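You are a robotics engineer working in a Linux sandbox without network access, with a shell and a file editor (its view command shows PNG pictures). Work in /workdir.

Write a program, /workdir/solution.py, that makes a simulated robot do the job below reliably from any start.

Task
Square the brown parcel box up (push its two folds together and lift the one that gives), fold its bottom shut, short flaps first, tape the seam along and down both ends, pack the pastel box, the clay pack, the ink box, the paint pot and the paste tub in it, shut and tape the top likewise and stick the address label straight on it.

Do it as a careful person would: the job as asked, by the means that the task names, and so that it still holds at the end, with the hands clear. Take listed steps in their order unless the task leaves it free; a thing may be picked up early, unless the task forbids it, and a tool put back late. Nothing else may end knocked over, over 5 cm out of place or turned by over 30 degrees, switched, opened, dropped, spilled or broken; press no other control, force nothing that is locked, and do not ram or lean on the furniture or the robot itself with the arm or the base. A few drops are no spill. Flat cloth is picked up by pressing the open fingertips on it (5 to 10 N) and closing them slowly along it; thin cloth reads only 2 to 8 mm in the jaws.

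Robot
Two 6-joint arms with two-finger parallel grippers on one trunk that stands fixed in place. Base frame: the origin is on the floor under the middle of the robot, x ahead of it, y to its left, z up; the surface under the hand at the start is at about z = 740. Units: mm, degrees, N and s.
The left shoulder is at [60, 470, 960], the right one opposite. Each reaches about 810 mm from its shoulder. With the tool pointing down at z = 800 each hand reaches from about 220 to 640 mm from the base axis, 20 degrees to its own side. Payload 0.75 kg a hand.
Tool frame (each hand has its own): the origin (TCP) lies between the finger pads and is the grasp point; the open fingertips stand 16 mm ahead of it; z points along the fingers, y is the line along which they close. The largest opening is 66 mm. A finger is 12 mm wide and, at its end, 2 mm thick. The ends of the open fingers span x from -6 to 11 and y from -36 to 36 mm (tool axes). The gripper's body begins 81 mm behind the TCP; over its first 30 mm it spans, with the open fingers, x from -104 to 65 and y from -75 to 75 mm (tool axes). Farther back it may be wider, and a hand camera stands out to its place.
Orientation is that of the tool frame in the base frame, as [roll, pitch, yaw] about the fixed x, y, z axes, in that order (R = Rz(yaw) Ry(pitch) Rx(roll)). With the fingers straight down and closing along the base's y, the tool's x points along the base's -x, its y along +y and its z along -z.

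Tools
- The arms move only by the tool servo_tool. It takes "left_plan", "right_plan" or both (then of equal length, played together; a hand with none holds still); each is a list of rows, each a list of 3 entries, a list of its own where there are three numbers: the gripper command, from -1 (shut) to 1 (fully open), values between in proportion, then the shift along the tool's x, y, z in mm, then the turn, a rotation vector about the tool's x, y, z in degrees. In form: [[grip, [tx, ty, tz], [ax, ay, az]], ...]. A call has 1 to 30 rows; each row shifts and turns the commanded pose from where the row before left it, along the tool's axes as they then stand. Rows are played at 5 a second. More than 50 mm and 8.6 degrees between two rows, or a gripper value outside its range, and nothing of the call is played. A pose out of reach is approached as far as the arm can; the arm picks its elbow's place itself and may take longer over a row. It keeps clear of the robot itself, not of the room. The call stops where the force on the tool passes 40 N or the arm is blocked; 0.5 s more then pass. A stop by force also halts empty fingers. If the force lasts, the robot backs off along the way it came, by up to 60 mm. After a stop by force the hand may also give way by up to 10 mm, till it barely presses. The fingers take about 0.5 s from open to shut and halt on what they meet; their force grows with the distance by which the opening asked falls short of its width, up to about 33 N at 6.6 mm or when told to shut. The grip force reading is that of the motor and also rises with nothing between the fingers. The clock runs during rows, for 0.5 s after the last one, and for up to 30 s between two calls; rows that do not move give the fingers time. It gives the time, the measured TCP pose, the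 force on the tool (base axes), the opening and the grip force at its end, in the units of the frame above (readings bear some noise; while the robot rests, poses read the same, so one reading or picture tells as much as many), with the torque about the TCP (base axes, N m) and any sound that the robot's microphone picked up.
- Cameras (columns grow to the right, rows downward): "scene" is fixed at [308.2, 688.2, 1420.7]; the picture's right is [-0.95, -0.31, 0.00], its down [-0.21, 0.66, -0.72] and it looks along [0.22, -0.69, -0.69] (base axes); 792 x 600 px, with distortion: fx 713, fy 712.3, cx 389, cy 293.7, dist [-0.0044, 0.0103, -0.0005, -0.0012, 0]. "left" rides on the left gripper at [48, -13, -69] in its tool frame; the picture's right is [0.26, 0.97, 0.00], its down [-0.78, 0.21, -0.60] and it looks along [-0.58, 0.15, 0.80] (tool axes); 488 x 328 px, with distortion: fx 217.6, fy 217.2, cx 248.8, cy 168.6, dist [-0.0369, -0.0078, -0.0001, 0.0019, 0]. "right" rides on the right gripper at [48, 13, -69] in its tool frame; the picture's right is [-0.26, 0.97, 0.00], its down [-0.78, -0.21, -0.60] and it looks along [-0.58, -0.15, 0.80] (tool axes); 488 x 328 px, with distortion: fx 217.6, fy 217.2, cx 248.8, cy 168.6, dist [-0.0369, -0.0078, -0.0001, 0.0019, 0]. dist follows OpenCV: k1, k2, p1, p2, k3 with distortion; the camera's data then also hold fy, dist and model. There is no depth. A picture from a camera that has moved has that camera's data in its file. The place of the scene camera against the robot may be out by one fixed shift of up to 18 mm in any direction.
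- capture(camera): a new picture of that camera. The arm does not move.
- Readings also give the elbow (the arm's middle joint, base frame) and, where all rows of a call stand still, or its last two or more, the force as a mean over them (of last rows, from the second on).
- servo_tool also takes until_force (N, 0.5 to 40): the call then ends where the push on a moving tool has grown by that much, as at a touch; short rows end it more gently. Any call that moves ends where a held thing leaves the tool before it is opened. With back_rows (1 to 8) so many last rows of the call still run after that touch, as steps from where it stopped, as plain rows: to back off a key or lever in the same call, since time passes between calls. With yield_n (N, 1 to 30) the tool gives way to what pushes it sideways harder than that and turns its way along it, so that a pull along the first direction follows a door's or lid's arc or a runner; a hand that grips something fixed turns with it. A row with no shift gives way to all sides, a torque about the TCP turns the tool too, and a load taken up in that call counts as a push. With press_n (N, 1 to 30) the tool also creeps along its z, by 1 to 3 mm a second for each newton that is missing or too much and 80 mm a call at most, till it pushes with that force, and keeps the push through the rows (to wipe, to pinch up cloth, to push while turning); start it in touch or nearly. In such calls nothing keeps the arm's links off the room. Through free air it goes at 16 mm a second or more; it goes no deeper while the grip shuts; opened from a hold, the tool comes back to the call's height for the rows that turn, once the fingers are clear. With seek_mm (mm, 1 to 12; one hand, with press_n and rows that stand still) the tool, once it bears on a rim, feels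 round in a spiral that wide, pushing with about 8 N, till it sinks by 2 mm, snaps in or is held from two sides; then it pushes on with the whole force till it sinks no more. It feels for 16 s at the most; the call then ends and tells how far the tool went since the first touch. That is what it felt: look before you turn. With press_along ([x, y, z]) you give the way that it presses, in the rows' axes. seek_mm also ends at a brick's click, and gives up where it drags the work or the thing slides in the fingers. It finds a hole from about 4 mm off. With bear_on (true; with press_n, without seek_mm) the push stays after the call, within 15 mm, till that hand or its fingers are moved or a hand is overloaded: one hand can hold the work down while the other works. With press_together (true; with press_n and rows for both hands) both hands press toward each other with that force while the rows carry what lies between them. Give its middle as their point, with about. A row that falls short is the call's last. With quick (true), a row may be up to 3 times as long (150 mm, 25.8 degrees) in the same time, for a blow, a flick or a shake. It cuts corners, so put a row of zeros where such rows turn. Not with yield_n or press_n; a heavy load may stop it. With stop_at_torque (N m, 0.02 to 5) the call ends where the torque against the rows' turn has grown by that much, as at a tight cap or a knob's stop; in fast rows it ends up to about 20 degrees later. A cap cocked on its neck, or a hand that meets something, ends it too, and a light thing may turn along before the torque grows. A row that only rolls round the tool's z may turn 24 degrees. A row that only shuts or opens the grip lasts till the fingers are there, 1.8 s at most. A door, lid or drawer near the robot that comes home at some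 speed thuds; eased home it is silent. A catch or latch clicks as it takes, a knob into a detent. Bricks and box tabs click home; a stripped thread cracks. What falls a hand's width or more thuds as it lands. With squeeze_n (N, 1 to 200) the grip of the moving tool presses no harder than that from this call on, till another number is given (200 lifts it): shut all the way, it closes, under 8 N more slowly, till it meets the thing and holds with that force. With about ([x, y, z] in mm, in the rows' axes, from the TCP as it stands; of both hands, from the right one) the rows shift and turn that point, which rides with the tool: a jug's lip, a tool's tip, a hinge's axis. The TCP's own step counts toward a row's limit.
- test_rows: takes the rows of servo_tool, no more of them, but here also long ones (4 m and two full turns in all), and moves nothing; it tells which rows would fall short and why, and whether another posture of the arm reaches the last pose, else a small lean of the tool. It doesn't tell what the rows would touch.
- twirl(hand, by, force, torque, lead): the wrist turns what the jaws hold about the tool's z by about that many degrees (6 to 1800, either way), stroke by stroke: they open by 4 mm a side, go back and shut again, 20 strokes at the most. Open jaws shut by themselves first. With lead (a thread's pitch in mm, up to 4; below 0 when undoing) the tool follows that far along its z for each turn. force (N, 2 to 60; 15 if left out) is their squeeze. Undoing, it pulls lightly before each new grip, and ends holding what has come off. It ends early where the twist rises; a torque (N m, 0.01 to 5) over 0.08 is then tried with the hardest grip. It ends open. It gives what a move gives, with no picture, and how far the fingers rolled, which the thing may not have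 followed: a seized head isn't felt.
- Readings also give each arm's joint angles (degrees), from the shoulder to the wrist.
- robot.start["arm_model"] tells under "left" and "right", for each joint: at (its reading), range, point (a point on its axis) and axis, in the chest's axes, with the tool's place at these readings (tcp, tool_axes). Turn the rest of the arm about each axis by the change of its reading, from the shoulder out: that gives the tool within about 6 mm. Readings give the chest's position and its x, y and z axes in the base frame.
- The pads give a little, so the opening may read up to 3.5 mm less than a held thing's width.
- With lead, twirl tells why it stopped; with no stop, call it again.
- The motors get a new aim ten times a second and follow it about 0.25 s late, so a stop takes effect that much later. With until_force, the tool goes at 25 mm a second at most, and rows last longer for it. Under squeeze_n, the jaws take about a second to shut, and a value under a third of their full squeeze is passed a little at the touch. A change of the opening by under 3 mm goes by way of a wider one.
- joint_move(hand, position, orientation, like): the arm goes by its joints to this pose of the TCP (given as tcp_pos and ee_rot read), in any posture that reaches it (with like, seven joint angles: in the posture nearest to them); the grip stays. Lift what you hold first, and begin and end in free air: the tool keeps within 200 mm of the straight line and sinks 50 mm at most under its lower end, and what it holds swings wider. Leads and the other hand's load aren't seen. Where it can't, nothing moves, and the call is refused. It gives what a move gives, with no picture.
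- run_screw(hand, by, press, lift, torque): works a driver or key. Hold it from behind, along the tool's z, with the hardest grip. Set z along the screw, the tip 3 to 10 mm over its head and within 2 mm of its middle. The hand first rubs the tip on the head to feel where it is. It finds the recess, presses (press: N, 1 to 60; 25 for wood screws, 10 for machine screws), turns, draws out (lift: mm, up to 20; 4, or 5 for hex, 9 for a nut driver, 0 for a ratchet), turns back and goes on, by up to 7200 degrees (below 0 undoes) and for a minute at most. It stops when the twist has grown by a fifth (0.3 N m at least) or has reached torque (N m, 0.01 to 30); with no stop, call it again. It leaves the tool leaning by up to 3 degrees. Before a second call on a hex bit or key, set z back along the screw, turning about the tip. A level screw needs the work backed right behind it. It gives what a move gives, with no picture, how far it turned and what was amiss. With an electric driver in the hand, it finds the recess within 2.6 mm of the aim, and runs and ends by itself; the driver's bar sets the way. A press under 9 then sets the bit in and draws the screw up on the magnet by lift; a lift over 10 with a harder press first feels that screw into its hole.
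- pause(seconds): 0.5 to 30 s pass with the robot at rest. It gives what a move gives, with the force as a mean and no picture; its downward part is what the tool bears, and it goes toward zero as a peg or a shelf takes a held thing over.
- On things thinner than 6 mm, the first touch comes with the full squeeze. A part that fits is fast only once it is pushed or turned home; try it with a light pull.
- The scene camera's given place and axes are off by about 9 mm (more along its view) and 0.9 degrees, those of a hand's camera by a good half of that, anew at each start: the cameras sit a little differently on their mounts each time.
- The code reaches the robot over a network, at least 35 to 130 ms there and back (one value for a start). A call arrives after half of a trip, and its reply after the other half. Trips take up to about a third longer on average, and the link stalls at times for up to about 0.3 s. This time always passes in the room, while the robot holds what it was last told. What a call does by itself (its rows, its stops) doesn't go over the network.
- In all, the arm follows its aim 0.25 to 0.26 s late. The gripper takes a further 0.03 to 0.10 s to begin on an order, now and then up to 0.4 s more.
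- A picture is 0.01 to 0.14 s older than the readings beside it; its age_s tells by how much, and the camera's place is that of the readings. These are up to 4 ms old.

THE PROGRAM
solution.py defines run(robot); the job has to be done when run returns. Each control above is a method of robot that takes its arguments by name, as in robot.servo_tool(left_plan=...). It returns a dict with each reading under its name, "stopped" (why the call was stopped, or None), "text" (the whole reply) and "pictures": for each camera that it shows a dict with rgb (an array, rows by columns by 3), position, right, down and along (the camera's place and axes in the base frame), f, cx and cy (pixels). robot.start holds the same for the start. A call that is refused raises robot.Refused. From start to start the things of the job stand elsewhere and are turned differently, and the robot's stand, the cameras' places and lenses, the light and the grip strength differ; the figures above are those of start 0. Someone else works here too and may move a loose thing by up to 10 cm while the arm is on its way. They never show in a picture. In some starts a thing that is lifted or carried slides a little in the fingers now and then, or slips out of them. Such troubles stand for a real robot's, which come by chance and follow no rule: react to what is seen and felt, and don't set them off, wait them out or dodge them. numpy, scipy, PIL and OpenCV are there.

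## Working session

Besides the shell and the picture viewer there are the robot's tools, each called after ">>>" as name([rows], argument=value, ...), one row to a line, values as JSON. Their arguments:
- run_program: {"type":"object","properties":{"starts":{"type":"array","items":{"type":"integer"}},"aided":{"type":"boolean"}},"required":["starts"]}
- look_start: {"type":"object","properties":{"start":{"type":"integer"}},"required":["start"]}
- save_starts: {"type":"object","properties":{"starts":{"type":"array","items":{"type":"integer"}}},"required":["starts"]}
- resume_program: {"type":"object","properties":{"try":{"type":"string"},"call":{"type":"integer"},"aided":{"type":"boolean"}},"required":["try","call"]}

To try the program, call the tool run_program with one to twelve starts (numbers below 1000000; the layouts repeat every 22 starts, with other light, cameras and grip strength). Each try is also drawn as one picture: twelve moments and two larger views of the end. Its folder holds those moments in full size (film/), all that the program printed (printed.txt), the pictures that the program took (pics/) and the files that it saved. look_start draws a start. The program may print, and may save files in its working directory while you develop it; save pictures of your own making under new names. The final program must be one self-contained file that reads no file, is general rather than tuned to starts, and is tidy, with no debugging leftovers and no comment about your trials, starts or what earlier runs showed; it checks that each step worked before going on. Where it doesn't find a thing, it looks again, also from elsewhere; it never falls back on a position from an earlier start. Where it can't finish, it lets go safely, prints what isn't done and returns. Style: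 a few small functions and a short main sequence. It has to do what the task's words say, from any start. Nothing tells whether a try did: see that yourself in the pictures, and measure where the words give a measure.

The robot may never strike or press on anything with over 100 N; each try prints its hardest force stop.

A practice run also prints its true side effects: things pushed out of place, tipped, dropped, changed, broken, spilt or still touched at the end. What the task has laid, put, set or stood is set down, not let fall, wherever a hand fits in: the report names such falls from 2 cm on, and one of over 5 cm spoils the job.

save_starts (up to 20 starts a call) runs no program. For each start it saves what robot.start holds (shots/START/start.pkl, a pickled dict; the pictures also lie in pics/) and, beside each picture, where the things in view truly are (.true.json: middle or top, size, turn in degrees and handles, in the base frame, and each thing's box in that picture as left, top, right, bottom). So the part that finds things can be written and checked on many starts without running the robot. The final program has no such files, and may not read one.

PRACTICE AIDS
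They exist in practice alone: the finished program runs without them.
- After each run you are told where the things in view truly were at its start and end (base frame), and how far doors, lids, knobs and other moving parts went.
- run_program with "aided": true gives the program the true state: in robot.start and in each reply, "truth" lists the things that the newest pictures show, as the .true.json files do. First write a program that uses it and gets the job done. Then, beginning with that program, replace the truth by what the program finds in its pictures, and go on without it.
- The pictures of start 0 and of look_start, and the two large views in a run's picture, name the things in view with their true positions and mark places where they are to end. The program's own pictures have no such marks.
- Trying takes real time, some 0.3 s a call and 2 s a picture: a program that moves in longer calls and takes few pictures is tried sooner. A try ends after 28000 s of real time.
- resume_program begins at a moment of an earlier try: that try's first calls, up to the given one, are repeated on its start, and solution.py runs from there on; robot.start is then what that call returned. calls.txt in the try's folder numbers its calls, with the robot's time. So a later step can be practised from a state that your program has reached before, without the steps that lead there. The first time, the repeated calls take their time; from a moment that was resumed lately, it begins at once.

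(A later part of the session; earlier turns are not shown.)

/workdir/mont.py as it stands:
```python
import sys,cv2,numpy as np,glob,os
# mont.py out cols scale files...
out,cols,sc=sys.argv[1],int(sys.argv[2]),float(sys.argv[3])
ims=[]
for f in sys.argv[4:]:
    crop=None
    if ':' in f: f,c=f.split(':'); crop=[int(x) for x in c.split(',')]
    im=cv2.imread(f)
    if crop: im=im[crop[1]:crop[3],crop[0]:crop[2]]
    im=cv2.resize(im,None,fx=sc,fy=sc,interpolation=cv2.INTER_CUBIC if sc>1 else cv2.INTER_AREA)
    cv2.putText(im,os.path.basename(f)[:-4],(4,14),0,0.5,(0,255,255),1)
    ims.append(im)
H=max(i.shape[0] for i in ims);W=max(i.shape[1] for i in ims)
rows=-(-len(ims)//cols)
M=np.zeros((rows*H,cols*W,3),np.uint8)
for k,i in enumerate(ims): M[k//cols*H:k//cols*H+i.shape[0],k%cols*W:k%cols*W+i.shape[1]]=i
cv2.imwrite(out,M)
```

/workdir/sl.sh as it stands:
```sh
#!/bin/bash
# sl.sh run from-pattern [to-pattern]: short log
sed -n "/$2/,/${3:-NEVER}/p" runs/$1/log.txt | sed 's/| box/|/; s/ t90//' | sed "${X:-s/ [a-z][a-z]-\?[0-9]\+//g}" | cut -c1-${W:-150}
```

>>> run_program(starts=[1,3,4,6,8,9,13,16], aided=true)

```text
start 1: the program ran to its end; ended at 655 s after 328 calls; force stops 0; side effects: none; picture: runs/086_start1/film.png
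truly, at the start (base frame, mm): brown parcel box middle [467.0, 56.0, 742.0], turned -96.0 degrees; pastel box middle [410.0, 336.0, 757.0], turned 94.0 degrees; brown parcel box inside top [428.0, 60.0, 823.0], turned -96.0 degrees; clay pack middle [493.0, 296.0, 760.0], turned 94.0 degrees; ink box middle [573.0, 296.0, 773.0], turned 94.0 degrees; paint pot middle [486.0, 401.0, 769.0], turned -176.0 degrees; paste tub middle [567.0, 391.0, 764.0], turned -176.0 degrees; address label middle [705.0, -191.0, 815.0], turned -78.0 degrees; brown parcel box back bottom flap middle [364.0, -94.0, 751.0], turned to 0.0 degrees (shut 90.0, open 0.0); brown parcel box back wall middle [450.0, -103.0, 751.0], turned to 178.0 degrees (shut 90.0, open 0.0); brown parcel box front bottom flap middle [382.0, 65.0, 742.0], turned to 0.0 degrees (shut 90.0, open 0.0); brown parcel box left bottom flap middle [389.0, 95.0, 748.0], turned to 0.0 degrees (shut 90.0, open 0.0); brown parcel box left wall middle [471.0, 86.0, 748.0], turned to 2.0 degrees (shut 90.0, open 0.0); brown parcel box back top flap middle [536.0, -113.0, 751.0], turned to 0.0 degrees (shut 90.0, open 0.0); brown parcel box front top flap middle [553.0, 46.0, 742.0], turned to 0.0 degrees (shut 90.0, open 0.0); brown parcel box left top flap middle [553.0, 77.0, 748.0], turned to 0.0 degrees (shut 90.0, open 0.0)
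truly, at the end (base frame, mm): brown parcel box middle [478.0, 23.0, 866.0], turned 142.0 degrees; pastel box middle [410.0, 336.0, 757.0], turned 94.0 degrees; brown parcel box inside top [428.0, -41.0, 906.0], turned 142.0 degrees; clay pack middle [493.0, 296.0, 760.0], turned 94.0 degrees; ink box middle [573.0, 296.0, 773.0], turned 94.0 degrees; paint pot middle [486.0, 401.0, 769.0], turned -176.0 degrees; paste tub middle [567.0, 391.0, 764.0], turned -176.0 degrees; address label middle [705.0, -191.0, 815.0], turned -78.0 degrees; brown parcel box right bottom flap middle [373.0, 2.0, 908.0], turned to 90.0 degrees (shut 90.0, open 0.0); brown parcel box back bottom flap middle [404.0, -75.0, 912.0], turned to 90.1 degrees (shut 90.0, open 0.0); brown parcel box front bottom flap middle [453.0, -9.0, 912.0], turned to 90.3 degrees (shut 90.0, open 0.0); brown parcel box right wall middle [341.0, 27.0, 866.0], turned to 90.5 degrees (shut 90.0, open 0.0); brown parcel box back wall middle [379.0, -107.0, 866.0], turned to 89.5 degrees (shut 90.0, open 0.0); brown parcel box left bottom flap middle [485.0, -86.0, 908.0], turned to 90.0 degrees (shut 90.0, open 0.0); brown parcel box left wall middle [517.0, -111.0, 866.0], turned to 90.5 degrees (shut 90.0, open 0.0); brown parcel box right top flap middle [341.0, 27.0, 784.0], turned to 0.2 degrees (shut 90.0, open 0.0)
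truly, parts that move: brown parcel box back bottom flap turns from 90 (shut) to 0 (open) degrees: 0 at the start, -11.2 to 90.3 on the way, 90.1 at the end; brown parcel box back wall turns from 90 (shut) to 0 (open) degrees: 178 at the start, 57.1 to 178 on the way, 89.5 at the end; brown parcel box front bottom flap turns from 90 (shut) to 0 (open) degrees: 0 at the start, -4.6 to 90.3 on the way, 90.3 at the end; brown parcel box left bottom flap turns from 90 (shut) to 0 (open) degrees: 0 at the start, 0 to 118.9 on the way, 90 at the end; brown parcel box left wall turns from 90 (shut) to 0 (open) degrees: 2 at the start, 2 to 122.9 on the way, 90.5 at the end; brown parcel box back top flap turns from 90 (shut) to 0 (open) degrees: 0 at the start, -1.2 to 3.7 on the way, -0.3 at the end; brown parcel box front top flap turns from 90 (shut) to 0 (open) degrees: 0 at the start, -1.7 to 3.6 on the way, 2.7 at the end; brown parcel box left top flap turns from 90 (shut) to 0 (open) degrees: 0 at the start, 0 to 0 on the way, 0 at the end
EXC tape_bottom Trouble('the tape does not stick from end to end')

start 3: the program ran to its end; ended at 50 s after 25 calls; force stops 1, the hardest at 43 N; side effects: pc carton back is still touched; pc carton left bottom is still touched; picture: runs/086_start3/film.png
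truly, at the start (base frame, mm): brown parcel box middle [399.0, -77.0, 742.0], turned -96.0 degrees; pastel box middle [339.0, 301.0, 757.0], turned 79.0 degrees; brown parcel box inside top [360.0, -73.0, 823.0], turned -96.0 degrees; clay pack middle [409.0, 242.0, 760.0], turned 79.0 degrees; ink box middle [487.0, 222.0, 773.0], turned 79.0 degrees; paint pot middle [429.0, 345.0, 769.0], turned 169.0 degrees; paste tub middle [505.0, 315.0, 764.0], turned 169.0 degrees; address label middle [617.0, -337.0, 815.0], turned -100.0 degrees; brown parcel box front bottom flap middle [313.0, -68.0, 742.0], turned to 0.0 degrees (shut 90.0, open 0.0); brown parcel box left bottom flap middle [320.0, -39.0, 748.0], turned to 0.0 degrees (shut 90.0, open 0.0); brown parcel box back bottom flap middle [297.0, -227.0, 751.0], turned to 0.0 degrees (shut 90.0, open 0.0); brown parcel box left wall middle [402.0, -47.0, 748.0], turned to 2.0 degrees (shut 90.0, open 0.0); brown parcel box back wall middle [383.0, -236.0, 751.0], turned to 178.0 degrees (shut 90.0, open 0.0); goods tray middle [418.0, 286.0, 745.0], turned 79.0 degrees; brown parcel box left top flap middle [484.0, -55.0, 748.0], turned to 0.0 degrees (shut 90.0, open 0.0); brown parcel box front top flap middle [485.0, -85.0, 742.0], turned to 0.0 degrees (shut 90.0, open 0.0)
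truly, at the end (base frame, mm): brown parcel box middle [399.0, -77.0, 742.0], turned -96.0 degrees; pastel box middle [339.0, 301.0, 757.0], turned 79.0 degrees; brown parcel box inside top [360.0, -73.0, 824.0], turned -96.0 degrees; clay pack middle [409.0, 242.0, 760.0], turned 79.0 degrees; ink box middle [487.0, 222.0, 773.0], turned 79.0 degrees; paint pot middle [429.0, 345.0, 769.0], turned 169.0 degrees; paste tub middle [505.0, 315.0, 764.0], turned 169.0 degrees; address label middle [617.0, -337.0, 815.0], turned -100.0 degrees; brown parcel box back wall middle [383.0, -236.0, 751.0], turned to 178.0 degrees (shut 90.0, open 0.0); brown parcel box left bottom flap middle [320.0, -39.0, 748.0], turned to 0.3 degrees (shut 90.0, open 0.0); brown parcel box back bottom flap middle [297.0, -227.0, 751.0], turned to -0.0 degrees (shut 90.0, open 0.0); brown parcel box front bottom flap middle [314.0, -68.0, 742.0], turned to 0.0 degrees (shut 90.0, open 0.0); brown parcel box left wall middle [402.0, -47.0, 749.0], turned to 2.0 degrees (shut 90.0, open 0.0); brown parcel box back top flap middle [469.0, -245.0, 751.0], turned to 0.0 degrees (shut 90.0, open 0.0); brown parcel box left top flap middle [484.0, -55.0, 749.0], turned to 0.0 degrees (shut 90.0, open 0.0); brown parcel box front top flap middle [485.0, -86.0, 742.0], turned to 0.1 degrees (shut 90.0, open 0.0)
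truly, parts that move: brown parcel box front bottom flap turns from 90 (shut) to 0 (open) degrees: 0 at the start, 0 to 0 on the way, 0 at the end; brown parcel box left bottom flap turns from 90 (shut) to 0 (open) degrees: 0 at the start, 0 to 0.3 on the way, 0.3 at the end; brown parcel box back bottom flap turns from 90 (shut) to 0 (open) degrees: 0 at the start, 0 to 0 on the way, -0 at the end; brown parcel box left wall turns from 90 (shut) to 0 (open) degrees: 2 at the start, 2 to 2 on the way, 2 at the end; brown parcel box back wall turns from 90 (shut) to 0 (open) degrees: 178 at the start, 178 to 178 on the way, 178 at the end; brown parcel box left top flap turns from 90 (shut) to 0 (open) degrees: 0 at the start, 0 to 0 on the way, 0 at the end; brown parcel box front top flap turns from 90 (shut) to 0 (open) degrees: 0 at the start, 0 to 0.1 on the way, 0.1 at the end; brown parcel box back top flap turns from 90 (shut) to 0 (open) degrees: 0 at the start, 0 to 0 on the way, 0 at the end
EXC make_room Trouble('stopped in row 3 (right hand): the force on the tool passed its limit at 43 N (the readings are from after the

start 4: the program ran to its end; ended at 184 s after 85 calls; force stops 0; side effects: none; picture: runs/086_start4/film.png
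truly, at the start (base frame, mm): brown parcel box middle [496.0, -61.0, 742.0], turned -79.0 degrees; pastel box middle [565.0, 387.0, 757.0], turned 47.0 degrees; brown parcel box inside top [457.0, -69.0, 823.0], turned -79.0 degrees; clay pack middle [592.0, 299.0, 760.0], turned 47.0 degrees; ink box middle [647.0, 241.0, 773.0], turned 47.0 degrees; paint pot middle [664.0, 376.0, 769.0], turned 137.0 degrees; paste tub middle [712.0, 310.0, 764.0], turned 137.0 degrees; address label middle [715.0, -209.0, 815.0], turned -94.0 degrees; brown parcel box left bottom flap middle [409.0, -47.0, 748.0], turned to 0.0 degrees (shut 90.0, open 0.0); brown parcel box front bottom flap middle [411.0, -78.0, 742.0], turned to 0.0 degrees (shut 90.0, open 0.0); brown parcel box left wall middle [490.0, -31.0, 748.0], turned to 2.0 degrees (shut 90.0, open 0.0); brown parcel box back bottom flap middle [443.0, -235.0, 751.0], turned to 0.0 degrees (shut 90.0, open 0.0); brown parcel box back wall middle [527.0, -218.0, 751.0], turned to 178.0 degrees (shut 90.0, open 0.0); brown parcel box left top flap middle [571.0, -15.0, 748.0], turned to 0.0 degrees (shut 90.0, open 0.0); brown parcel box front top flap middle [581.0, -44.0, 742.0], turned to 0.0 degrees (shut 90.0, open 0.0)
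truly, at the end (base frame, mm): brown parcel box middle [407.0, 59.0, 866.0], turned -173.0 degrees; pastel box middle [565.0, 387.0, 757.0], turned 47.0 degrees; brown parcel box inside top [417.0, -22.0, 906.0], turned -173.0 degrees; clay pack middle [592.0, 299.0, 760.0], turned 47.0 degrees; ink box middle [647.0, 241.0, 773.0], turned 47.0 degrees; paint pot middle [664.0, 376.0, 769.0], turned 137.0 degrees; paste tub middle [712.0, 310.0, 764.0], turned 137.0 degrees; address label middle [715.0, -209.0, 815.0], turned -94.0 degrees; brown parcel box back bottom flap middle [361.0, -99.0, 953.0], turned to -1.3 degrees (shut 90.0, open 0.0); brown parcel box back wall middle [361.0, -98.0, 866.0], turned to 114.1 degrees (shut 90.0, open 0.0); brown parcel box right bottom flap middle [273.0, -32.0, 949.0], turned to 0.1 degrees (shut 90.0, open 0.0); brown parcel box left bottom flap middle [495.0, -6.0, 949.0], turned to 0.3 degrees (shut 90.0, open 0.0); brown parcel box front bottom flap middle [407.0, 59.0, 953.0], turned to 0.0 degrees (shut 90.0, open 0.0); brown parcel box right wall middle [273.0, -32.0, 866.0], turned to 65.9 degrees (shut 90.0, open 0.0); brown parcel box left wall middle [495.0, -6.0, 866.0], turned to 65.9 degrees (shut 90.0, open 0.0); brown parcel box back top flap middle [361.0, -98.0, 780.0], turned to -0.0 degrees (shut 90.0, open 0.0)
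truly, parts that move: brown parcel box left bottom flap turns from 90 (shut) to 0 (open) degrees: 0 at the start, 0 to 0.4 on the way, 0.3 at the end; brown parcel box front bottom flap turns from 90 (shut) to 0 (open) degrees: 0 at the start, -1.2 to 0.1 on the way, 0 at the end; brown parcel box left wall turns from 90 (shut) to 0 (open) degrees: 2 at the start, 2 to 124.4 on the way, 65.9 at the end; brown parcel box back bottom flap turns from 90 (shut) to 0 (open) degrees: 0 at the start, -9.3 to 1.7 on the way, -1.3 at the end; brown parcel box back wall turns from 90 (shut) to 0 (open) degrees: 178 at the start, 55.6 to 178 on the way, 114.1 at the end; brown parcel box left top flap turns from 90 (shut) to 0 (open) degrees: 0 at the start, 0 to 0 on the way, 0 at the end; brown parcel box front top flap turns from 90 (shut) to 0 (open) degrees: 0 at the start, 0 to 0.5 on the way, 0.5 at the end; brown parcel box back top flap turns from 90 (shut) to 0 (open) degrees: 0 at the start, 0 to 0 on the way, -0 at the end
EXC stand Trouble('a hand fell short')

start 6: the program ran to its end; ended at 630 s after 309 calls; force stops 1, the hardest at 40 N; side effects: pc carton front bottom is still touched; pc gun is still touched; picture: runs/086_start6/film.png
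truly, at the start (base frame, mm): brown parcel box middle [465.0, -75.0, 742.0], turned -90.0 degrees; pastel box middle [370.0, 366.0, 757.0], turned 63.0 degrees; brown parcel box inside top [425.0, -75.0, 823.0], turned -90.0 degrees; clay pack middle [421.0, 290.0, 760.0], turned 63.0 degrees; ink box middle [490.0, 249.0, 773.0], turned 63.0 degrees; paint pot middle [468.0, 384.0, 769.0], turned 153.0 degrees; paste tub middle [533.0, 334.0, 764.0], turned 153.0 degrees; address label middle [679.0, -230.0, 815.0], turned -90.0 degrees; goods tray middle [441.0, 330.0, 745.0], turned 63.0 degrees; brown parcel box front bottom flap middle [379.0, -75.0, 742.0], turned to 0.0 degrees (shut 90.0, open 0.0); brown parcel box left bottom flap middle [383.0, -45.0, 748.0], turned to 0.0 degrees (shut 90.0, open 0.0); brown parcel box back bottom flap middle [379.0, -235.0, 751.0], turned to 0.0 degrees (shut 90.0, open 0.0); brown parcel box left wall middle [465.0, -45.0, 748.0], turned to 2.0 degrees (shut 90.0, open 0.0); brown parcel box back wall middle [465.0, -235.0, 751.0], turned to 178.0 degrees (shut 90.0, open 0.0); brown parcel box left top flap middle [547.0, -45.0, 748.0], turned to 0.0 degrees (shut 90.0, open 0.0); brown parcel box front top flap middle [551.0, -75.0, 742.0], turned to 0.0 degrees (shut 90.0, open 0.0)
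truly, at the end (base frame, mm): brown parcel box middle [475.0, 20.0, 866.0], turned 141.0 degrees; pastel box middle [370.0, 366.0, 757.0], turned 63.0 degrees; brown parcel box inside top [424.0, -43.0, 906.0], turned 141.0 degrees; clay pack middle [421.0, 290.0, 760.0], turned 63.0 degrees; ink box middle [490.0, 249.0, 773.0], turned 63.0 degrees; paint pot middle [468.0, 384.0, 769.0], turned 153.0 degrees; paste tub middle [533.0, 334.0, 764.0], turned 153.0 degrees; address label middle [679.0, -230.0, 815.0], turned -90.0 degrees; brown parcel box front bottom flap middle [450.0, -11.0, 912.0], turned to 90.3 degrees (shut 90.0, open 0.0); brown parcel box right bottom flap middle [369.0, 2.0, 908.0], turned to 90.0 degrees (shut 90.0, open 0.0); red tape gun middle [248.0, 92.0, 975.0], turned -39.0 degrees; brown parcel box back bottom flap middle [399.0, -76.0, 912.0], turned to 90.2 degrees (shut 90.0, open 0.0); brown parcel box right wall middle [337.0, 27.0, 866.0], turned to 90.3 degrees (shut 90.0, open 0.0); brown parcel box front top flap middle [474.0, 19.0, 780.0], turned to 2.1 degrees (shut 90.0, open 0.0); brown parcel box back wall middle [373.0, -107.0, 866.0], turned to 89.7 degrees (shut 90.0, open 0.0); brown parcel box right top flap middle [337.0, 27.0, 784.0], turned to 0.1 degrees (shut 90.0, open 0.0)
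truly, parts that move: brown parcel box front bottom flap turns from 90 (shut) to 0 (open) degrees: 0 at the start, -4.3 to 90.3 on the way, 90.3 at the end; brown parcel box left bottom flap turns from 90 (shut) to 0 (open) degrees: 0 at the start, 0 to 121.4 on the way, 90 at the end; brown parcel box back bottom flap turns from 90 (shut) to 0 (open) degrees: 0 at the start, -10.7 to 90.3 on the way, 90.2 at the end; brown parcel box left wall turns from 90 (shut) to 0 (open) degrees: 2 at the start, 2 to 123.4 on the way, 90.3 at the end; brown parcel box back wall turns from 90 (shut) to 0 (open) degrees: 178 at the start, 56.6 to 178 on the way, 89.7 at the end; brown parcel box left top flap turns from 90 (shut) to 0 (open) degrees: 0 at the start, 0 to 0 on the way, 0 at the end; brown parcel box front top flap turns from 90 (shut) to 0 (open) degrees: 0 at the start, -0.3 to 5.4 on the way, 2.1 at the end; brown parcel box back top flap turns from 90 (shut) to 0 (open) degrees: 0 at the start, -4.6 to 2.4 on the way, -0.6 at the end
EXC tape_bottom Trouble('stopped in row 3 (right hand): the force on the tool passed its limit at 40 N (the readings are from after the

start 8: the program ran to its end; ended at 768 s after 371 calls; force stops 0; side effects: none; picture: runs/086_start8/film.png
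truly, at the start (base frame, mm): brown parcel box middle [492.0, 20.0, 742.0], turned -81.0 degrees; pastel box middle [387.0, 393.0, 757.0], turned 42.0 degrees; brown parcel box inside top [453.0, 13.0, 823.0], turned -81.0 degrees; clay pack middle [406.0, 303.0, 760.0], turned 42.0 degrees; ink box middle [456.0, 240.0, 773.0], turned 42.0 degrees; paint pot middle [485.0, 373.0, 769.0], turned 132.0 degrees; paste tub middle [527.0, 303.0, 764.0], turned 132.0 degrees; address label middle [692.0, -167.0, 815.0], turned -68.0 degrees; brown parcel box front bottom flap middle [407.0, 6.0, 742.0], turned to 0.0 degrees (shut 90.0, open 0.0); brown parcel box left bottom flap middle [406.0, 36.0, 748.0], turned to 0.0 degrees (shut 90.0, open 0.0); brown parcel box back bottom flap middle [432.0, -152.0, 751.0], turned to 0.0 degrees (shut 90.0, open 0.0); brown parcel box left wall middle [488.0, 50.0, 748.0], turned to 2.0 degrees (shut 90.0, open 0.0); brown parcel box back wall middle [518.0, -138.0, 751.0], turned to 178.0 degrees (shut 90.0, open 0.0); brown parcel box left top flap middle [569.0, 63.0, 748.0], turned to 0.0 degrees (shut 90.0, open 0.0); brown parcel box front top flap middle [578.0, 33.0, 742.0], turned to 0.0 degrees (shut 90.0, open 0.0); brown parcel box back top flap middle [603.0, -124.0, 751.0], turned to 0.0 degrees (shut 90.0, open 0.0)
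truly, at the end (base frame, mm): brown parcel box middle [408.0, 104.0, 787.0], turned -27.0 degrees; ink box middle [456.0, 240.0, 773.0], turned 42.0 degrees; paint pot middle [485.0, 373.0, 769.0], turned 132.0 degrees; paste tub middle [527.0, 303.0, 764.0], turned 132.0 degrees; address label middle [692.0, -167.0, 815.0], turned -68.0 degrees; brown parcel box front top flap middle [408.0, 103.0, 874.0], turned to 1.4 degrees (shut 90.0, open 0.0); goods tray middle [440.0, 333.0, 745.0], turned 42.0 degrees; brown parcel box left top flap middle [274.0, 80.0, 870.0], turned to 0.0 degrees (shut 90.0, open 0.0); brown parcel box right top flap middle [473.0, -20.0, 870.0], turned to 0.4 degrees (shut 90.0, open 0.0); red tape gun middle [466.0, -344.0, 769.0], turned 4.0 degrees; brown parcel box back top flap middle [339.0, -45.0, 874.0], turned to -1.3 degrees (shut 90.0, open 0.0); brown parcel box left wall middle [274.0, 80.0, 787.0], turned to 88.4 degrees (shut 90.0, open 0.0); brown parcel box right wall middle [474.0, -20.0, 787.0], turned to 88.4 degrees (shut 90.0, open 0.0); brown parcel box right bottom flap middle [437.0, -3.0, 746.0], turned to 89.9 degrees (shut 90.0, open 0.0); brown parcel box back wall middle [339.0, -44.0, 787.0], turned to 91.6 degrees (shut 90.0, open 0.0); parcel leaflet middle [861.0, 167.0, 873.0], turned -95.0 degrees
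truly, parts that move: brown parcel box front bottom flap turns from 90 (shut) to 0 (open) degrees: 0 at the start, -4.5 to 90.3 on the way, 90.2 at the end; brown parcel box left bottom flap turns from 90 (shut) to 0 (open) degrees: 0 at the start, 0 to 121 on the way, 89.9 at the end; brown parcel box back bottom flap turns from 90 (shut) to 0 (open) degrees: 0 at the start, -11 to 90.3 on the way, 90 at the end; brown parcel box left wall turns from 90 (shut) to 0 (open) degrees: 2 at the start, 2 to 123.6 on the way, 88.4 at the end; brown parcel box back wall turns from 90 (shut) to 0 (open) degrees: 178 at the start, 56.4 to 178 on the way, 91.6 at the end; brown parcel box left top flap turns from 90 (shut) to 0 (open) degrees: 0 at the start, 0 to 0 on the way, 0 at the end; brown parcel box front top flap turns from 90 (shut) to 0 (open) degrees: 0 at the start, 0 to 4 on the way, 1.4 at the end; brown parcel box back top flap turns from 90 (shut) to 0 (open) degrees: 0 at the start, -5.3 to 2.1 on the way, -1.3 at the end
EXC pack Trouble('I cannot get hold of the ink box')

start 9: the program ran to its end; ended at 387 s after 185 calls; force stops 0; side effects: pc carton front bottom is still touched; pc gun is still touched; picture: runs/086_start9/film.png
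truly, at the start (base frame, mm): brown parcel box middle [412.0, -66.0, 742.0], turned -73.0 degrees; pastel box middle [615.0, 277.0, 757.0], turned -116.0 degrees; brown parcel box inside top [374.0, -78.0, 823.0], turned -73.0 degrees; clay pack middle [563.0, 353.0, 760.0], turned -116.0 degrees; ink box middle [493.0, 392.0, 773.0], turned -116.0 degrees; paint pot middle [517.0, 258.0, 769.0], turned -26.0 degrees; paste tub middle [451.0, 306.0, 764.0], turned -26.0 degrees; address label middle [691.0, -213.0, 815.0], turned -101.0 degrees; brown parcel box left bottom flap middle [325.0, -62.0, 748.0], turned to 0.0 degrees (shut 90.0, open 0.0); brown parcel box front bottom flap middle [330.0, -92.0, 742.0], turned to 0.0 degrees (shut 90.0, open 0.0); goods tray middle [543.0, 312.0, 745.0], turned -116.0 degrees; brown parcel box left wall middle [403.0, -37.0, 748.0], turned to 2.0 degrees (shut 90.0, open 0.0); brown parcel box left top flap middle [482.0, -13.0, 748.0], turned to 0.0 degrees (shut 90.0, open 0.0); brown parcel box back bottom flap middle [377.0, -244.0, 751.0], turned to 0.0 degrees (shut 90.0, open 0.0); brown parcel box front top flap middle [495.0, -40.0, 742.0], turned to 0.0 degrees (shut 90.0, open 0.0); brown parcel box back wall middle [460.0, -219.0, 751.0], turned to 178.0 degrees (shut 90.0, open 0.0)
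truly, at the end (base frame, mm): brown parcel box middle [380.0, 95.0, 866.0], turned 148.0 degrees; pastel box middle [615.0, 277.0, 757.0], turned -116.0 degrees; brown parcel box inside top [336.0, 26.0, 906.0], turned 148.0 degrees; clay pack middle [563.0, 353.0, 760.0], turned -116.0 degrees; ink box middle [493.0, 392.0, 773.0], turned -116.0 degrees; paint pot middle [517.0, 258.0, 769.0], turned -26.0 degrees; paste tub middle [451.0, 306.0, 764.0], turned -26.0 degrees; address label middle [691.0, -213.0, 815.0], turned -101.0 degrees; brown parcel box left bottom flap middle [394.0, -9.0, 908.0], turned to 90.0 degrees (shut 90.0, open 0.0); red tape gun middle [422.0, -41.0, 979.0], turned -40.0 degrees; brown parcel box left wall middle [428.0, -32.0, 866.0], turned to 87.6 degrees (shut 90.0, open 0.0); brown parcel box front bottom flap middle [358.0, 61.0, 912.0], turned to 90.3 degrees (shut 90.0, open 0.0); brown parcel box back bottom flap middle [309.0, -5.0, 912.0], turned to 90.1 degrees (shut 90.0, open 0.0); brown parcel box left top flap middle [428.0, -32.0, 784.0], turned to 0.0 degrees (shut 90.0, open 0.0); brown parcel box right bottom flap middle [272.0, 64.0, 908.0], turned to 90.0 degrees (shut 90.0, open 0.0); brown parcel box back wall middle [287.0, -40.0, 866.0], turned to 92.4 degrees (shut 90.0, open 0.0)
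truly, parts that move: brown parcel box left bottom flap turns from 90 (shut) to 0 (open) degrees: 0 at the start, 0 to 121.6 on the way, 90 at the end; brown parcel box front bottom flap turns from 90 (shut) to 0 (open) degrees: 0 at the start, -4.6 to 90.3 on the way, 90.3 at the end; brown parcel box left wall turns from 90 (shut) to 0 (open) degrees: 2 at the start, 2 to 124.2 on the way, 87.6 at the end; brown parcel box left top flap turns from 90 (shut) to 0 (open) degrees: 0 at the start, 0 to 0 on the way, 0 at the end; brown parcel box back bottom flap turns from 90 (shut) to 0 (open) degrees: 0 at the start, -9.9 to 90.3 on the way, 90.1 at the end; brown parcel box front top flap turns from 90 (shut) to 0 (open) degrees: 0 at the start, -1.5 to 1.3 on the way, -1.5 at the end; brown parcel box back wall turns from 90 (shut) to 0 (open) degrees: 178 at the start, 55.8 to 178 on the way, 92.4 at the end; brown parcel box right bottom flap turns from 90 (shut) to 0 (open) degrees: -0 at the start, -0.7 to 113.3 on the way, 90 at the end
EXC tape_bottom Trouble('stopped in row 6 (right hand): the arm was blocked; the commanded pose is now the measured one')

start 13: the program ran to its end; ended at 646 s after 323 calls; force stops 0; side effects: none; picture: runs/086_start13/film.png
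truly, at the start (base frame, mm): brown parcel box middle [465.0, -25.0, 742.0], turned -90.0 degrees; pastel box middle [453.0, 247.0, 757.0], turned 123.0 degrees; brown parcel box inside top [425.0, -25.0, 823.0], turned -90.0 degrees; clay pack middle [544.0, 252.0, 760.0], turned 123.0 degrees; ink box middle [614.0, 291.0, 773.0], turned 123.0 degrees; paint pot middle [488.0, 341.0, 769.0], turned -147.0 degrees; paste tub middle [563.0, 371.0, 764.0], turned -147.0 degrees; address label middle [679.0, -180.0, 815.0], turned -90.0 degrees; goods tray middle [520.0, 290.0, 745.0], turned 123.0 degrees; brown parcel box front bottom flap middle [379.0, -25.0, 742.0], turned to 0.0 degrees (shut 90.0, open 0.0); brown parcel box left bottom flap middle [383.0, 5.0, 748.0], turned to 0.0 degrees (shut 90.0, open 0.0); brown parcel box back bottom flap middle [379.0, -185.0, 751.0], turned to 0.0 degrees (shut 90.0, open 0.0); brown parcel box right bottom flap middle [383.0, -215.0, 745.0], turned to -0.0 degrees (shut 90.0, open 0.0); brown parcel box left wall middle [465.0, 5.0, 748.0], turned to 2.0 degrees (shut 90.0, open 0.0); brown parcel box back wall middle [465.0, -185.0, 751.0], turned to 178.0 degrees (shut 90.0, open 0.0); brown parcel box right wall middle [465.0, -215.0, 745.0], turned to 2.0 degrees (shut 90.0, open 0.0)
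truly, at the end (base frame, mm): brown parcel box middle [480.0, 40.0, 866.0], turned 144.0 degrees; pastel box middle [453.0, 247.0, 757.0], turned 123.0 degrees; brown parcel box inside top [432.0, -26.0, 906.0], turned 144.0 degrees; clay pack middle [544.0, 252.0, 760.0], turned 123.0 degrees; ink box middle [614.0, 291.0, 773.0], turned 123.0 degrees; paint pot middle [488.0, 341.0, 769.0], turned -147.0 degrees; paste tub middle [563.0, 371.0, 764.0], turned -147.0 degrees; address label middle [679.0, -180.0, 815.0], turned -90.0 degrees; brown parcel box right bottom flap middle [373.0, 16.0, 908.0], turned to 90.0 degrees (shut 90.0, open 0.0); brown parcel box back bottom flap middle [406.0, -58.0, 912.0], turned to 90.0 degrees (shut 90.0, open 0.0); brown parcel box front bottom flap middle [456.0, 7.0, 912.0], turned to 90.3 degrees (shut 90.0, open 0.0); brown parcel box back wall middle [382.0, -91.0, 866.0], turned to 90.9 degrees (shut 90.0, open 0.0); brown parcel box right wall middle [340.0, 40.0, 866.0], turned to 89.1 degrees (shut 90.0, open 0.0); brown parcel box left bottom flap middle [489.0, -67.0, 908.0], turned to 90.0 degrees (shut 90.0, open 0.0); brown parcel box left wall middle [521.0, -92.0, 866.0], turned to 89.1 degrees (shut 90.0, open 0.0); brown parcel box right top flap middle [340.0, 40.0, 784.0], turned to 0.0 degrees (shut 90.0, open 0.0)
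truly, parts that move: brown parcel box front bottom flap turns from 90 (shut) to 0 (open) degrees: 0 at the start, -4.2 to 90.3 on the way, 90.3 at the end; brown parcel box left bottom flap turns from 90 (shut) to 0 (open) degrees: 0 at the start, 0 to 117.7 on the way, 90 at the end; brown parcel box back bottom flap turns from 90 (shut) to 0 (open) degrees: 0 at the start, -10.6 to 90.3 on the way, 90 at the end; brown parcel box right bottom flap turns from 90 (shut) to 0 (open) degrees: -0 at the start, -0.9 to 114.4 on the way, 90 at the end; brown parcel box left wall turns from 90 (shut) to 0 (open) degrees: 2 at the start, 2 to 124.9 on the way, 89.1 at the end; brown parcel box back wall turns from 90 (shut) to 0 (open) degrees: 178 at the start, 55.1 to 178 on the way, 90.9 at the end; brown parcel box right wall turns from 90 (shut) to 0 (open) degrees: 2 at the start, 2 to 124.9 on the way, 89.1 at the end; brown parcel box right top flap turns from 90 (shut) to 0 (open) degrees: -0 at the start, -0 to 0.1 on the way, 0 at the end
EXC tape_bottom Trouble('the tape does not stick from end to end')

start 16: the program ran to its end; ended at 441 s after 214 calls; force stops 1, the hardest at 46 N; side effects: pc carton front top is still touched; pc carton left top is still touched; picture: runs/086_start16/film.png
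truly, at the start (base frame, mm): brown parcel box middle [465.0, -25.0, 742.0], turned -90.0 degrees; pastel box middle [394.0, 222.0, 757.0], turned 172.0 degrees; brown parcel box inside top [425.0, -25.0, 823.0], turned -90.0 degrees; clay pack middle [450.0, 295.0, 760.0], turned 172.0 degrees; ink box middle [465.0, 374.0, 773.0], turned 172.0 degrees; paint pot middle [346.0, 309.0, 769.0], turned -98.0 degrees; paste tub middle [371.0, 386.0, 764.0], turned -98.0 degrees; address label middle [679.0, -180.0, 815.0], turned -90.0 degrees; brown parcel box left bottom flap middle [383.0, 5.0, 748.0], turned to 0.0 degrees (shut 90.0, open 0.0); brown parcel box front bottom flap middle [379.0, -25.0, 742.0], turned to 0.0 degrees (shut 90.0, open 0.0); brown parcel box left wall middle [465.0, 5.0, 748.0], turned to 2.0 degrees (shut 90.0, open 0.0); brown parcel box back bottom flap middle [379.0, -185.0, 751.0], turned to 0.0 degrees (shut 90.0, open 0.0); brown parcel box back wall middle [465.0, -185.0, 751.0], turned to 178.0 degrees (shut 90.0, open 0.0); brown parcel box left top flap middle [547.0, 5.0, 748.0], turned to 0.0 degrees (shut 90.0, open 0.0); goods tray middle [405.0, 301.0, 745.0], turned 172.0 degrees; brown parcel box front top flap middle [551.0, -25.0, 742.0], turned to 0.0 degrees (shut 90.0, open 0.0)
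truly, at the end (base frame, mm): brown parcel box middle [414.0, 99.0, 787.0], turned -25.0 degrees; pastel box middle [394.0, 222.0, 757.0], turned 172.0 degrees; clay pack middle [450.0, 295.0, 760.0], turned 172.0 degrees; ink box middle [465.0, 374.0, 773.0], turned 172.0 degrees; paint pot middle [346.0, 309.0, 769.0], turned -98.0 degrees; paste tub middle [371.0, 386.0, 764.0], turned -98.0 degrees; address label middle [679.0, -180.0, 815.0], turned -90.0 degrees; brown parcel box front top flap middle [413.0, 98.0, 874.0], turned to 0.8 degrees (shut 90.0, open 0.0); brown parcel box left top flap middle [280.0, 71.0, 870.0], turned to 0.8 degrees (shut 90.0, open 0.0); brown parcel box left wall middle [279.0, 71.0, 788.0], turned to 88.6 degrees (shut 90.0, open 0.0); brown parcel box left bottom flap middle [316.0, 55.0, 746.0], turned to 89.9 degrees (shut 90.0, open 0.0); goods tray middle [405.0, 301.0, 745.0], turned 172.0 degrees; brown parcel box back top flap middle [347.0, -51.0, 874.0], turned to -0.2 degrees (shut 90.0, open 0.0); brown parcel box right top flap middle [481.0, -23.0, 870.0], turned to 0.6 degrees (shut 90.0, open 0.0); brown parcel box back bottom flap middle [365.0, -14.0, 742.0], turned to 89.9 degrees (shut 90.0, open 0.0); brown parcel box back wall middle [347.0, -51.0, 788.0], turned to 91.4 degrees (shut 90.0, open 0.0)
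truly, parts that move: brown parcel box left bottom flap turns from 90 (shut) to 0 (open) degrees: 0 at the start, 0 to 119.9 on the way, 89.9 at the end; brown parcel box front bottom flap turns from 90 (shut) to 0 (open) degrees: 0 at the start, -4.8 to 90.3 on the way, 90.2 at the end; brown parcel box left wall turns from 90 (shut) to 0 (open) degrees: 2 at the start, 2 to 123.5 on the way, 88.6 at the end; brown parcel box back bottom flap turns from 90 (shut) to 0 (open) degrees: 0 at the start, -11 to 90.3 on the way, 89.9 at the end; brown parcel box back wall turns from 90 (shut) to 0 (open) degrees: 178 at the start, 56.5 to 178 on the way, 91.4 at the end; brown parcel box left top flap turns from 90 (shut) to 0 (open) degrees: 0 at the start, 0 to 0.8 on the way, 0.8 at the end; brown parcel box front top flap turns from 90 (shut) to 0 (open) degrees: 0 at the start, -1.7 to 6.3 on the way, 0.8 at the end; brown parcel box back top flap turns from 90 (shut) to 0 (open) degrees: 0 at the start, -3.9 to 2.3 on the way, -0.2 at the end
EXC pack Trouble('stopped in row 3 (left hand): the force on the tool passed its limit at 46 N (the readings are from after the s
```

```bash
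cd /workdir; grep -H "NOTE\|snap\|thud" runs/086_*/log.txt | sed 's/runs.086_//; s/.log.txt//' | cut -c1-150; W=140 ./sl.sh 086_start1 "up_the_far_end" "return_gun" | head -52
```

```text
start1: #183 heard: snap
start1: NOTE tape [58. 58. 57. 56. 55. 59. 57. 58. 58. 57. 59. 3.]
start1: #248 heard: snap
start1: NOTE tape [60. 57. 57. 54. 54. 57. 57. 55. 57. 58. 58. 5.]
start1: #315 heard: snap
start1: NOTE tape [58. 59. 58. 56. 54. 56. 56. 57. 56. 58. 57. 10.]
start13: #178 heard: snap
start13: NOTE tape [59. 59. 59. 58. 54. 55. 58. 56. 58. 57. 61. 1.]
start13: #244 heard: snap
start13: NOTE tape [62. 59. 58. 56. 55. 56. 56. 57. 58. 60. 60. 1.]
start13: #310 heard: snap
start13: NOTE tape [60. 59. 57. 56. 55. 55. 56. 57. 57. 59. 63. 2.]
start16: #178 heard: snap
start16: NOTE tape [nan 57. 58. 57. 56. 58. 58. 59. 59. 59. 60. nan]
start6: #183 heard: snap
start6: NOTE tape [63. 59. 60. 60. 54. 57. 59. 59. 59. 59. 59. 5.]
start6: #248 heard: snap
start6: NOTE tape [61. 59. 58. 59. 56. 58. 56. 58. 58. 57. 62. 4.]
start8: #180 heard: snap
start8: NOTE tape [61. 59. 58. 58. 55. 57. 58. 58. 60. 60. 60. 2.]
start8: #246 heard: snap
start8: NOTE tape [61. 59. 58. 58. 58. 59. 57. 58. 58. 61. 59. nan]
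start9: #164 heard: snap
#151 up_the_far_end:2 t306 w22 RO[139 0 -42] ld[0 0 5] gun[204 -2 92] foot-67 t91
#152 up_the_far_end:3 t307 w22 RO[131 -2 -48] ld[0 0 2] gun[194 -4 86] foot-73
#153 up_the_far_end:4 t308 w22 l:[396 -34 917] e[3 0 9] F[-2 3 19] w49 RO[130 -3 -48] ld[-2 1 3] gun[191 -4 87] foot-71
 #154 heard: rip
#154 up_the_far_end:7 t309 w23 RO[117 2 -36] ld[0 -1 5] gun[189 -1 96] foot-63 t91
 #155 heard: rip
#155 up_the_far_end:7 t311 w23 RO[110 0 -44] ld[0 -2 -1] gun[185 -4 87] foot-70 t92
#156 up_the_far_end:7 t312 w23 RO[109 -2 -36] ld[0 -2 -2] gun[182 -5 97] foot-58 t91
 #157 heard: rip
#157 up_the_far_end:7 t314 w23 RO[109 0 -22] ld[0 -1 -1] gun[182 -3 111] foot-44 t92
 #158 heard: rip
#158 up_the_far_end:7 t315 w23 RO[109 0 -8] ld[0 -1 -1] gun[181 -3 125] foot-30 t92
#159 up_the_far_end:7 t316 w23 RO[109 -1 -2] ld[0 -2 -3] gun[181 -4 131] foot-24 t92
 #160 heard: rip
#160 up_the_far_end:9 t318 w22 RO[104 -1 20] ld[0 -1 -4] gun[169 -3 152] foot-7 t91
#161 up_the_far_end:11 t319 w22 l:[396 -34 917] e[3 0 9] F[1 0 18] w49 RO[103 4 13] ld[0 2 0] gun[168 1 145] foot-14
#162 along_the_seam:5 t320 w22 RO[107 -1 12] ld[0 4 0] gun[167 0 145] foot-14
#163 along_the_seam:5 t322 w22 RO[99 -3 13] ld[-2 4 0] gun[151 -3 149] foot-7
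 #164 heard: rip
#164 along_the_seam:5 t324 w22 RO[71 -1 13] ld[-6 7 0] gun[113 0 152] foot-3
 #165 heard: rip
#165 along_the_seam:5 t326 w22 RO[45 0 13] ld[-9 7 0] gun[83 0 154] foot-4
#166 along_the_seam:7 t330 l:[431 4 958] e[2 0 3] F[-7 5 0] w33 RO[42 1 13] ld[-10 7 0] gun[81 1 154] foot-3
#167 along_the_seam:8 t332 l:[431 4 924] e[2 1 5] F[-3 0 23] w32 RO[41 1 13] ld[-10 7 0] gun[80 1 154] foot-3
 #168 heard: rip
#168 along_the_seam:10 t335 w22 RO[8 3 13] ld[-10 7 0] gun[35 3 156] foot-4
 #169 heard: rip
#169 along_the_seam:10 t336 w22 RO[-21 1 13] ld[-9 5 0] gun[6 1 157] foot-4
 #170 heard: rip
#170 along_the_seam:10 t338 w22 RO[-51 1 13] ld[-9 5 0] gun[-25 2 157] foot-4
 #171 heard: rip
#171 along_the_seam:10 t340 w22 RO[-79 1 13] ld[-9 4 0] gun[-53 2 157] foot-5
 #172 heard: rip
#172 along_the_seam:10 t341 w22 RO[-98 0 13] ld[-8 4 0] gun[-71 2 157] foot-5
#173 along_the_seam:12 t344 w22 RO[-132 3 7] ld[-8 3 0] gun[-115 3 152] foot-11
#174 down_the_near_end:3 t350 w22 RO[-131 7 13] ld[0 0 0] gun[-207 3 135] foot-11 t92
#175 down_the_near_end:5 t352 w22 RO[-131 7 5] ld[0 0 0] gun[-220 2 117] foot-19 t93
#176 down_the_near_end:5 t353 w22 RO[-133 2 -7] ld[-1 -4 -9] gun[-222 -2 105] foot-31 t92
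#177 down_the_near_end:6 t354 w22 l:[431 5 924] e[3 2 5] F[5 -5 21] w32 RO[-128 1 -14] ld[-2 -6 -11] gun[-216 -4 100] foot-38 t92
 #178 heard: rip
#178 down_the_near_end:8 t355 w22 RO[-123 2 -2] ld[0 -6 -10] gun[-213 -5 108] foot-32 t94
#179 down_the_near_end:8 t357 w22 RO[-120 1 -6] ld[0 -7 -15] gun[-212 -6 101] foot-40 t94
 #180 heard: rip
#180 down_the_near_end:8 t358 w22 RO[-119 1 -18] ld[0 -7 -18] gun[-211 -6 88] foot-53 t94
 #181 heard: rip
#181 down_the_near_end:8 t359 w23 RO[-118 1 -33] ld[0 -8 -20] gun[-210 -7 73] foot-69 t94
#182 cut_off:4 t361 w23 RO[-114 1 -33] ld[0 -9 -19] gun[-195 -6 82] foot-70 t94
 #183 heard: snap
#183 cut_off:4 t362 w24 RO[-111 0 -33] ld[0 -10 -19] gun[-179 -7 89] foot-69 t93
#184 cut_off:8 t365 w23 l:[432 6 924] e[3 2 5] F[1 -2 22] w33 RO[-168 7 -21] ld[0 0 0] gun[-192 3 118] foot-49 t92
#185 cut_off:9 t368 w22 l:[327 269 989] e[1 -1 1] F[4 -1 0] w33 RO[3 -150 69] ld[0 0 0] gun[50 -151 204] foot50 t91
#186 return_gun:2 t373 w22 RO[440 -189 -5] ld[0 0 0] gun[321 -189 68] foot-41 t33
```

```bash
cd /workdir; ls runs/086_start1/ov | grep UPT | head -2; python3 mont.py v/a.png 3 1.0 $(ls runs/086_start1/ov/*UPT* | head -2) $(ls runs/086_start13/ov/*UPT* | head -1) "$(ls runs/086_start9/pics/*scene.png | tail -1):150,60,638,388" "$(ls runs/086_start6/pics/*scene.png | tail -1):150,60,638,388" "$(ls runs/086_start16/pics/*scene.png | tail -1):150,160,638,488"; W=140 ./sl.sh 086_start9 "fit model" | tail -32
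```

```text
194_UPTURNED_BOX.jpg
195_UPTURNED_BOX.jpg
 #160 heard: rip
#160 along_the_seam:5 t326 w24 RO[98 -8 -18] ld[-12 15 0] gun[137 6 121] foot-44 t85
#161 along_the_seam:5 t328 w24 RO[92 -4 -26] ld[-20 19 0] gun[126 7 117] foot-50 t82
 WARN along_the_seam:7 {'arms': (-9 3)}
#162 along_the_seam:7 t333 l:[438 5 957] e[1 0 2] F[-6 5 -2] w34 RO[27 6 -28] ld[-20 20 0] gun[64 15 105] foot-54 t85
#163 along_the_seam:8 t335 l:[439 7 923] e[2 3 5] F[0 -1 21] w32 RO[27 6 -28] ld[-20 20 0] gun[64 15 106] foot-54 t85
 #164 heard: snap
#164 along_the_seam:10 t338 w22 RO[6 7 -41] ld[-20 20 0] gun[31 16 96] foot-68 t85
#165 along_the_seam:10 t339 w22 RO[-3 2 -50] ld[-19 16 0] gun[20 11 88] foot-78 t85
 WARN along_the_seam:10 {'arms': (-7 5)}
#166 along_the_seam:10 t341 w23 RO[-12 3 -52] ld[-20 14 0] gun[10 9 88] foot-79 t86
 WARN along_the_seam:10 {'arms': (-7 0)}
#167 along_the_seam:10 t343 w23 RO[-12 -1 -52] ld[-20 13 0] gun[5 7 89] foot-78 t86
#168 along_the_seam:10 t344 w25 RO[-19 2 -53] ld[-20 13 0] gun[-1 9 91] foot-77 t82
#169 along_the_seam:12 t347 w30 RO[-42 10 -45] ld[-20 12 0] gun[-26 14 106] foot-57 t73
#170 down_the_near_end:3 t353 w28 RO[-119 12 -27] ld[0 0 0] gun[-194 -1 103] foot-10 t71
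#171 down_the_near_end:5 t355 w28 RO[-118 13 -31] ld[0 0 0] gun[-209 0 88] foot-9 t71
#172 down_the_near_end:5 t356 w28 RO[-120 10 -37] ld[-5 -8 -20] gun[-216 -4 80] foot-9 t70
#173 down_the_near_end:6 t358 w29 l:[434 5 923] e[-2 1 4] F[-1 0 22] w32 RO[-118 4 -38] ld[-10 -14 -20] gun[-213 -10 79] foot-9 t69
#174 down_the_near_end:8 t359 w29 RO[-83 0 -38] ld[0 -16 -20] gun[-180 -11 78] foot-9 t70
#175 down_the_near_end:8 t361 w28 RO[-41 -2 -40] ld[0 -16 -20] gun[-138 -9 76] foot-13 t70
#176 down_the_near_end:8 t364 w28 RO[-6 2 -49] ld[0 -15 -20] gun[-102 -9 67] foot-23 t71
#177 down_the_near_end:8 t367 w27 RO[30 1 -60] ld[0 -16 -20] gun[-64 -10 57] foot-36 t72
#178 cut_off:4 t369 w22 RO[65 -3 -70] ld[0 -16 -20] gun[-16 -13 46] foot-82 t82
#179 cut_off:4 t372 w22 RO[93 -11 -96] ld[0 -14 -20] gun[28 -15 20] foot-130 t87
#180 cut_off:4 t374 w22 RO[124 -8 -102] ld[0 -8 -20] gun[71 -9 21] foot-137 t86
#181 cut_off:4 t376 w22 RO[156 -9 -102] ld[0 -3 -17] gun[118 -9 26] foot-137 t86
#182 cut_off:4 t379 w22 RO[191 -5 -99] ld[0 3 -14] gun[167 -4 34] foot-132 t86
#183 cut_off:8 t385 w22 l:[435 6 923] e[-2 2 5] F[-8 5 20] w33 RO[15 0 -74] ld[0 0 0] gun[-12 0 60] foot-98 t88
 TEXT [('left_joint angles' [39.0 42.7 0.0 56.2 37.9 71.3 -109.1]) ('right_joint angles' [66.5 22.5 0.0 80.4 -46.1 49.7 26.3]) ("left joints
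#184 cut_off:8 t387 w22 l:[432 5 924] e[0 0 0] F[-1 2 5] w34 RO[14 1 -70] ld[0 0 0] gun[-16 3 63] foot-95 t86
EXC Trouble('stopped in row 6 (right hand): the arm was blocked; the commanded pose is now the measured one') ['tape_bottom:1253' 'tape_seam
```

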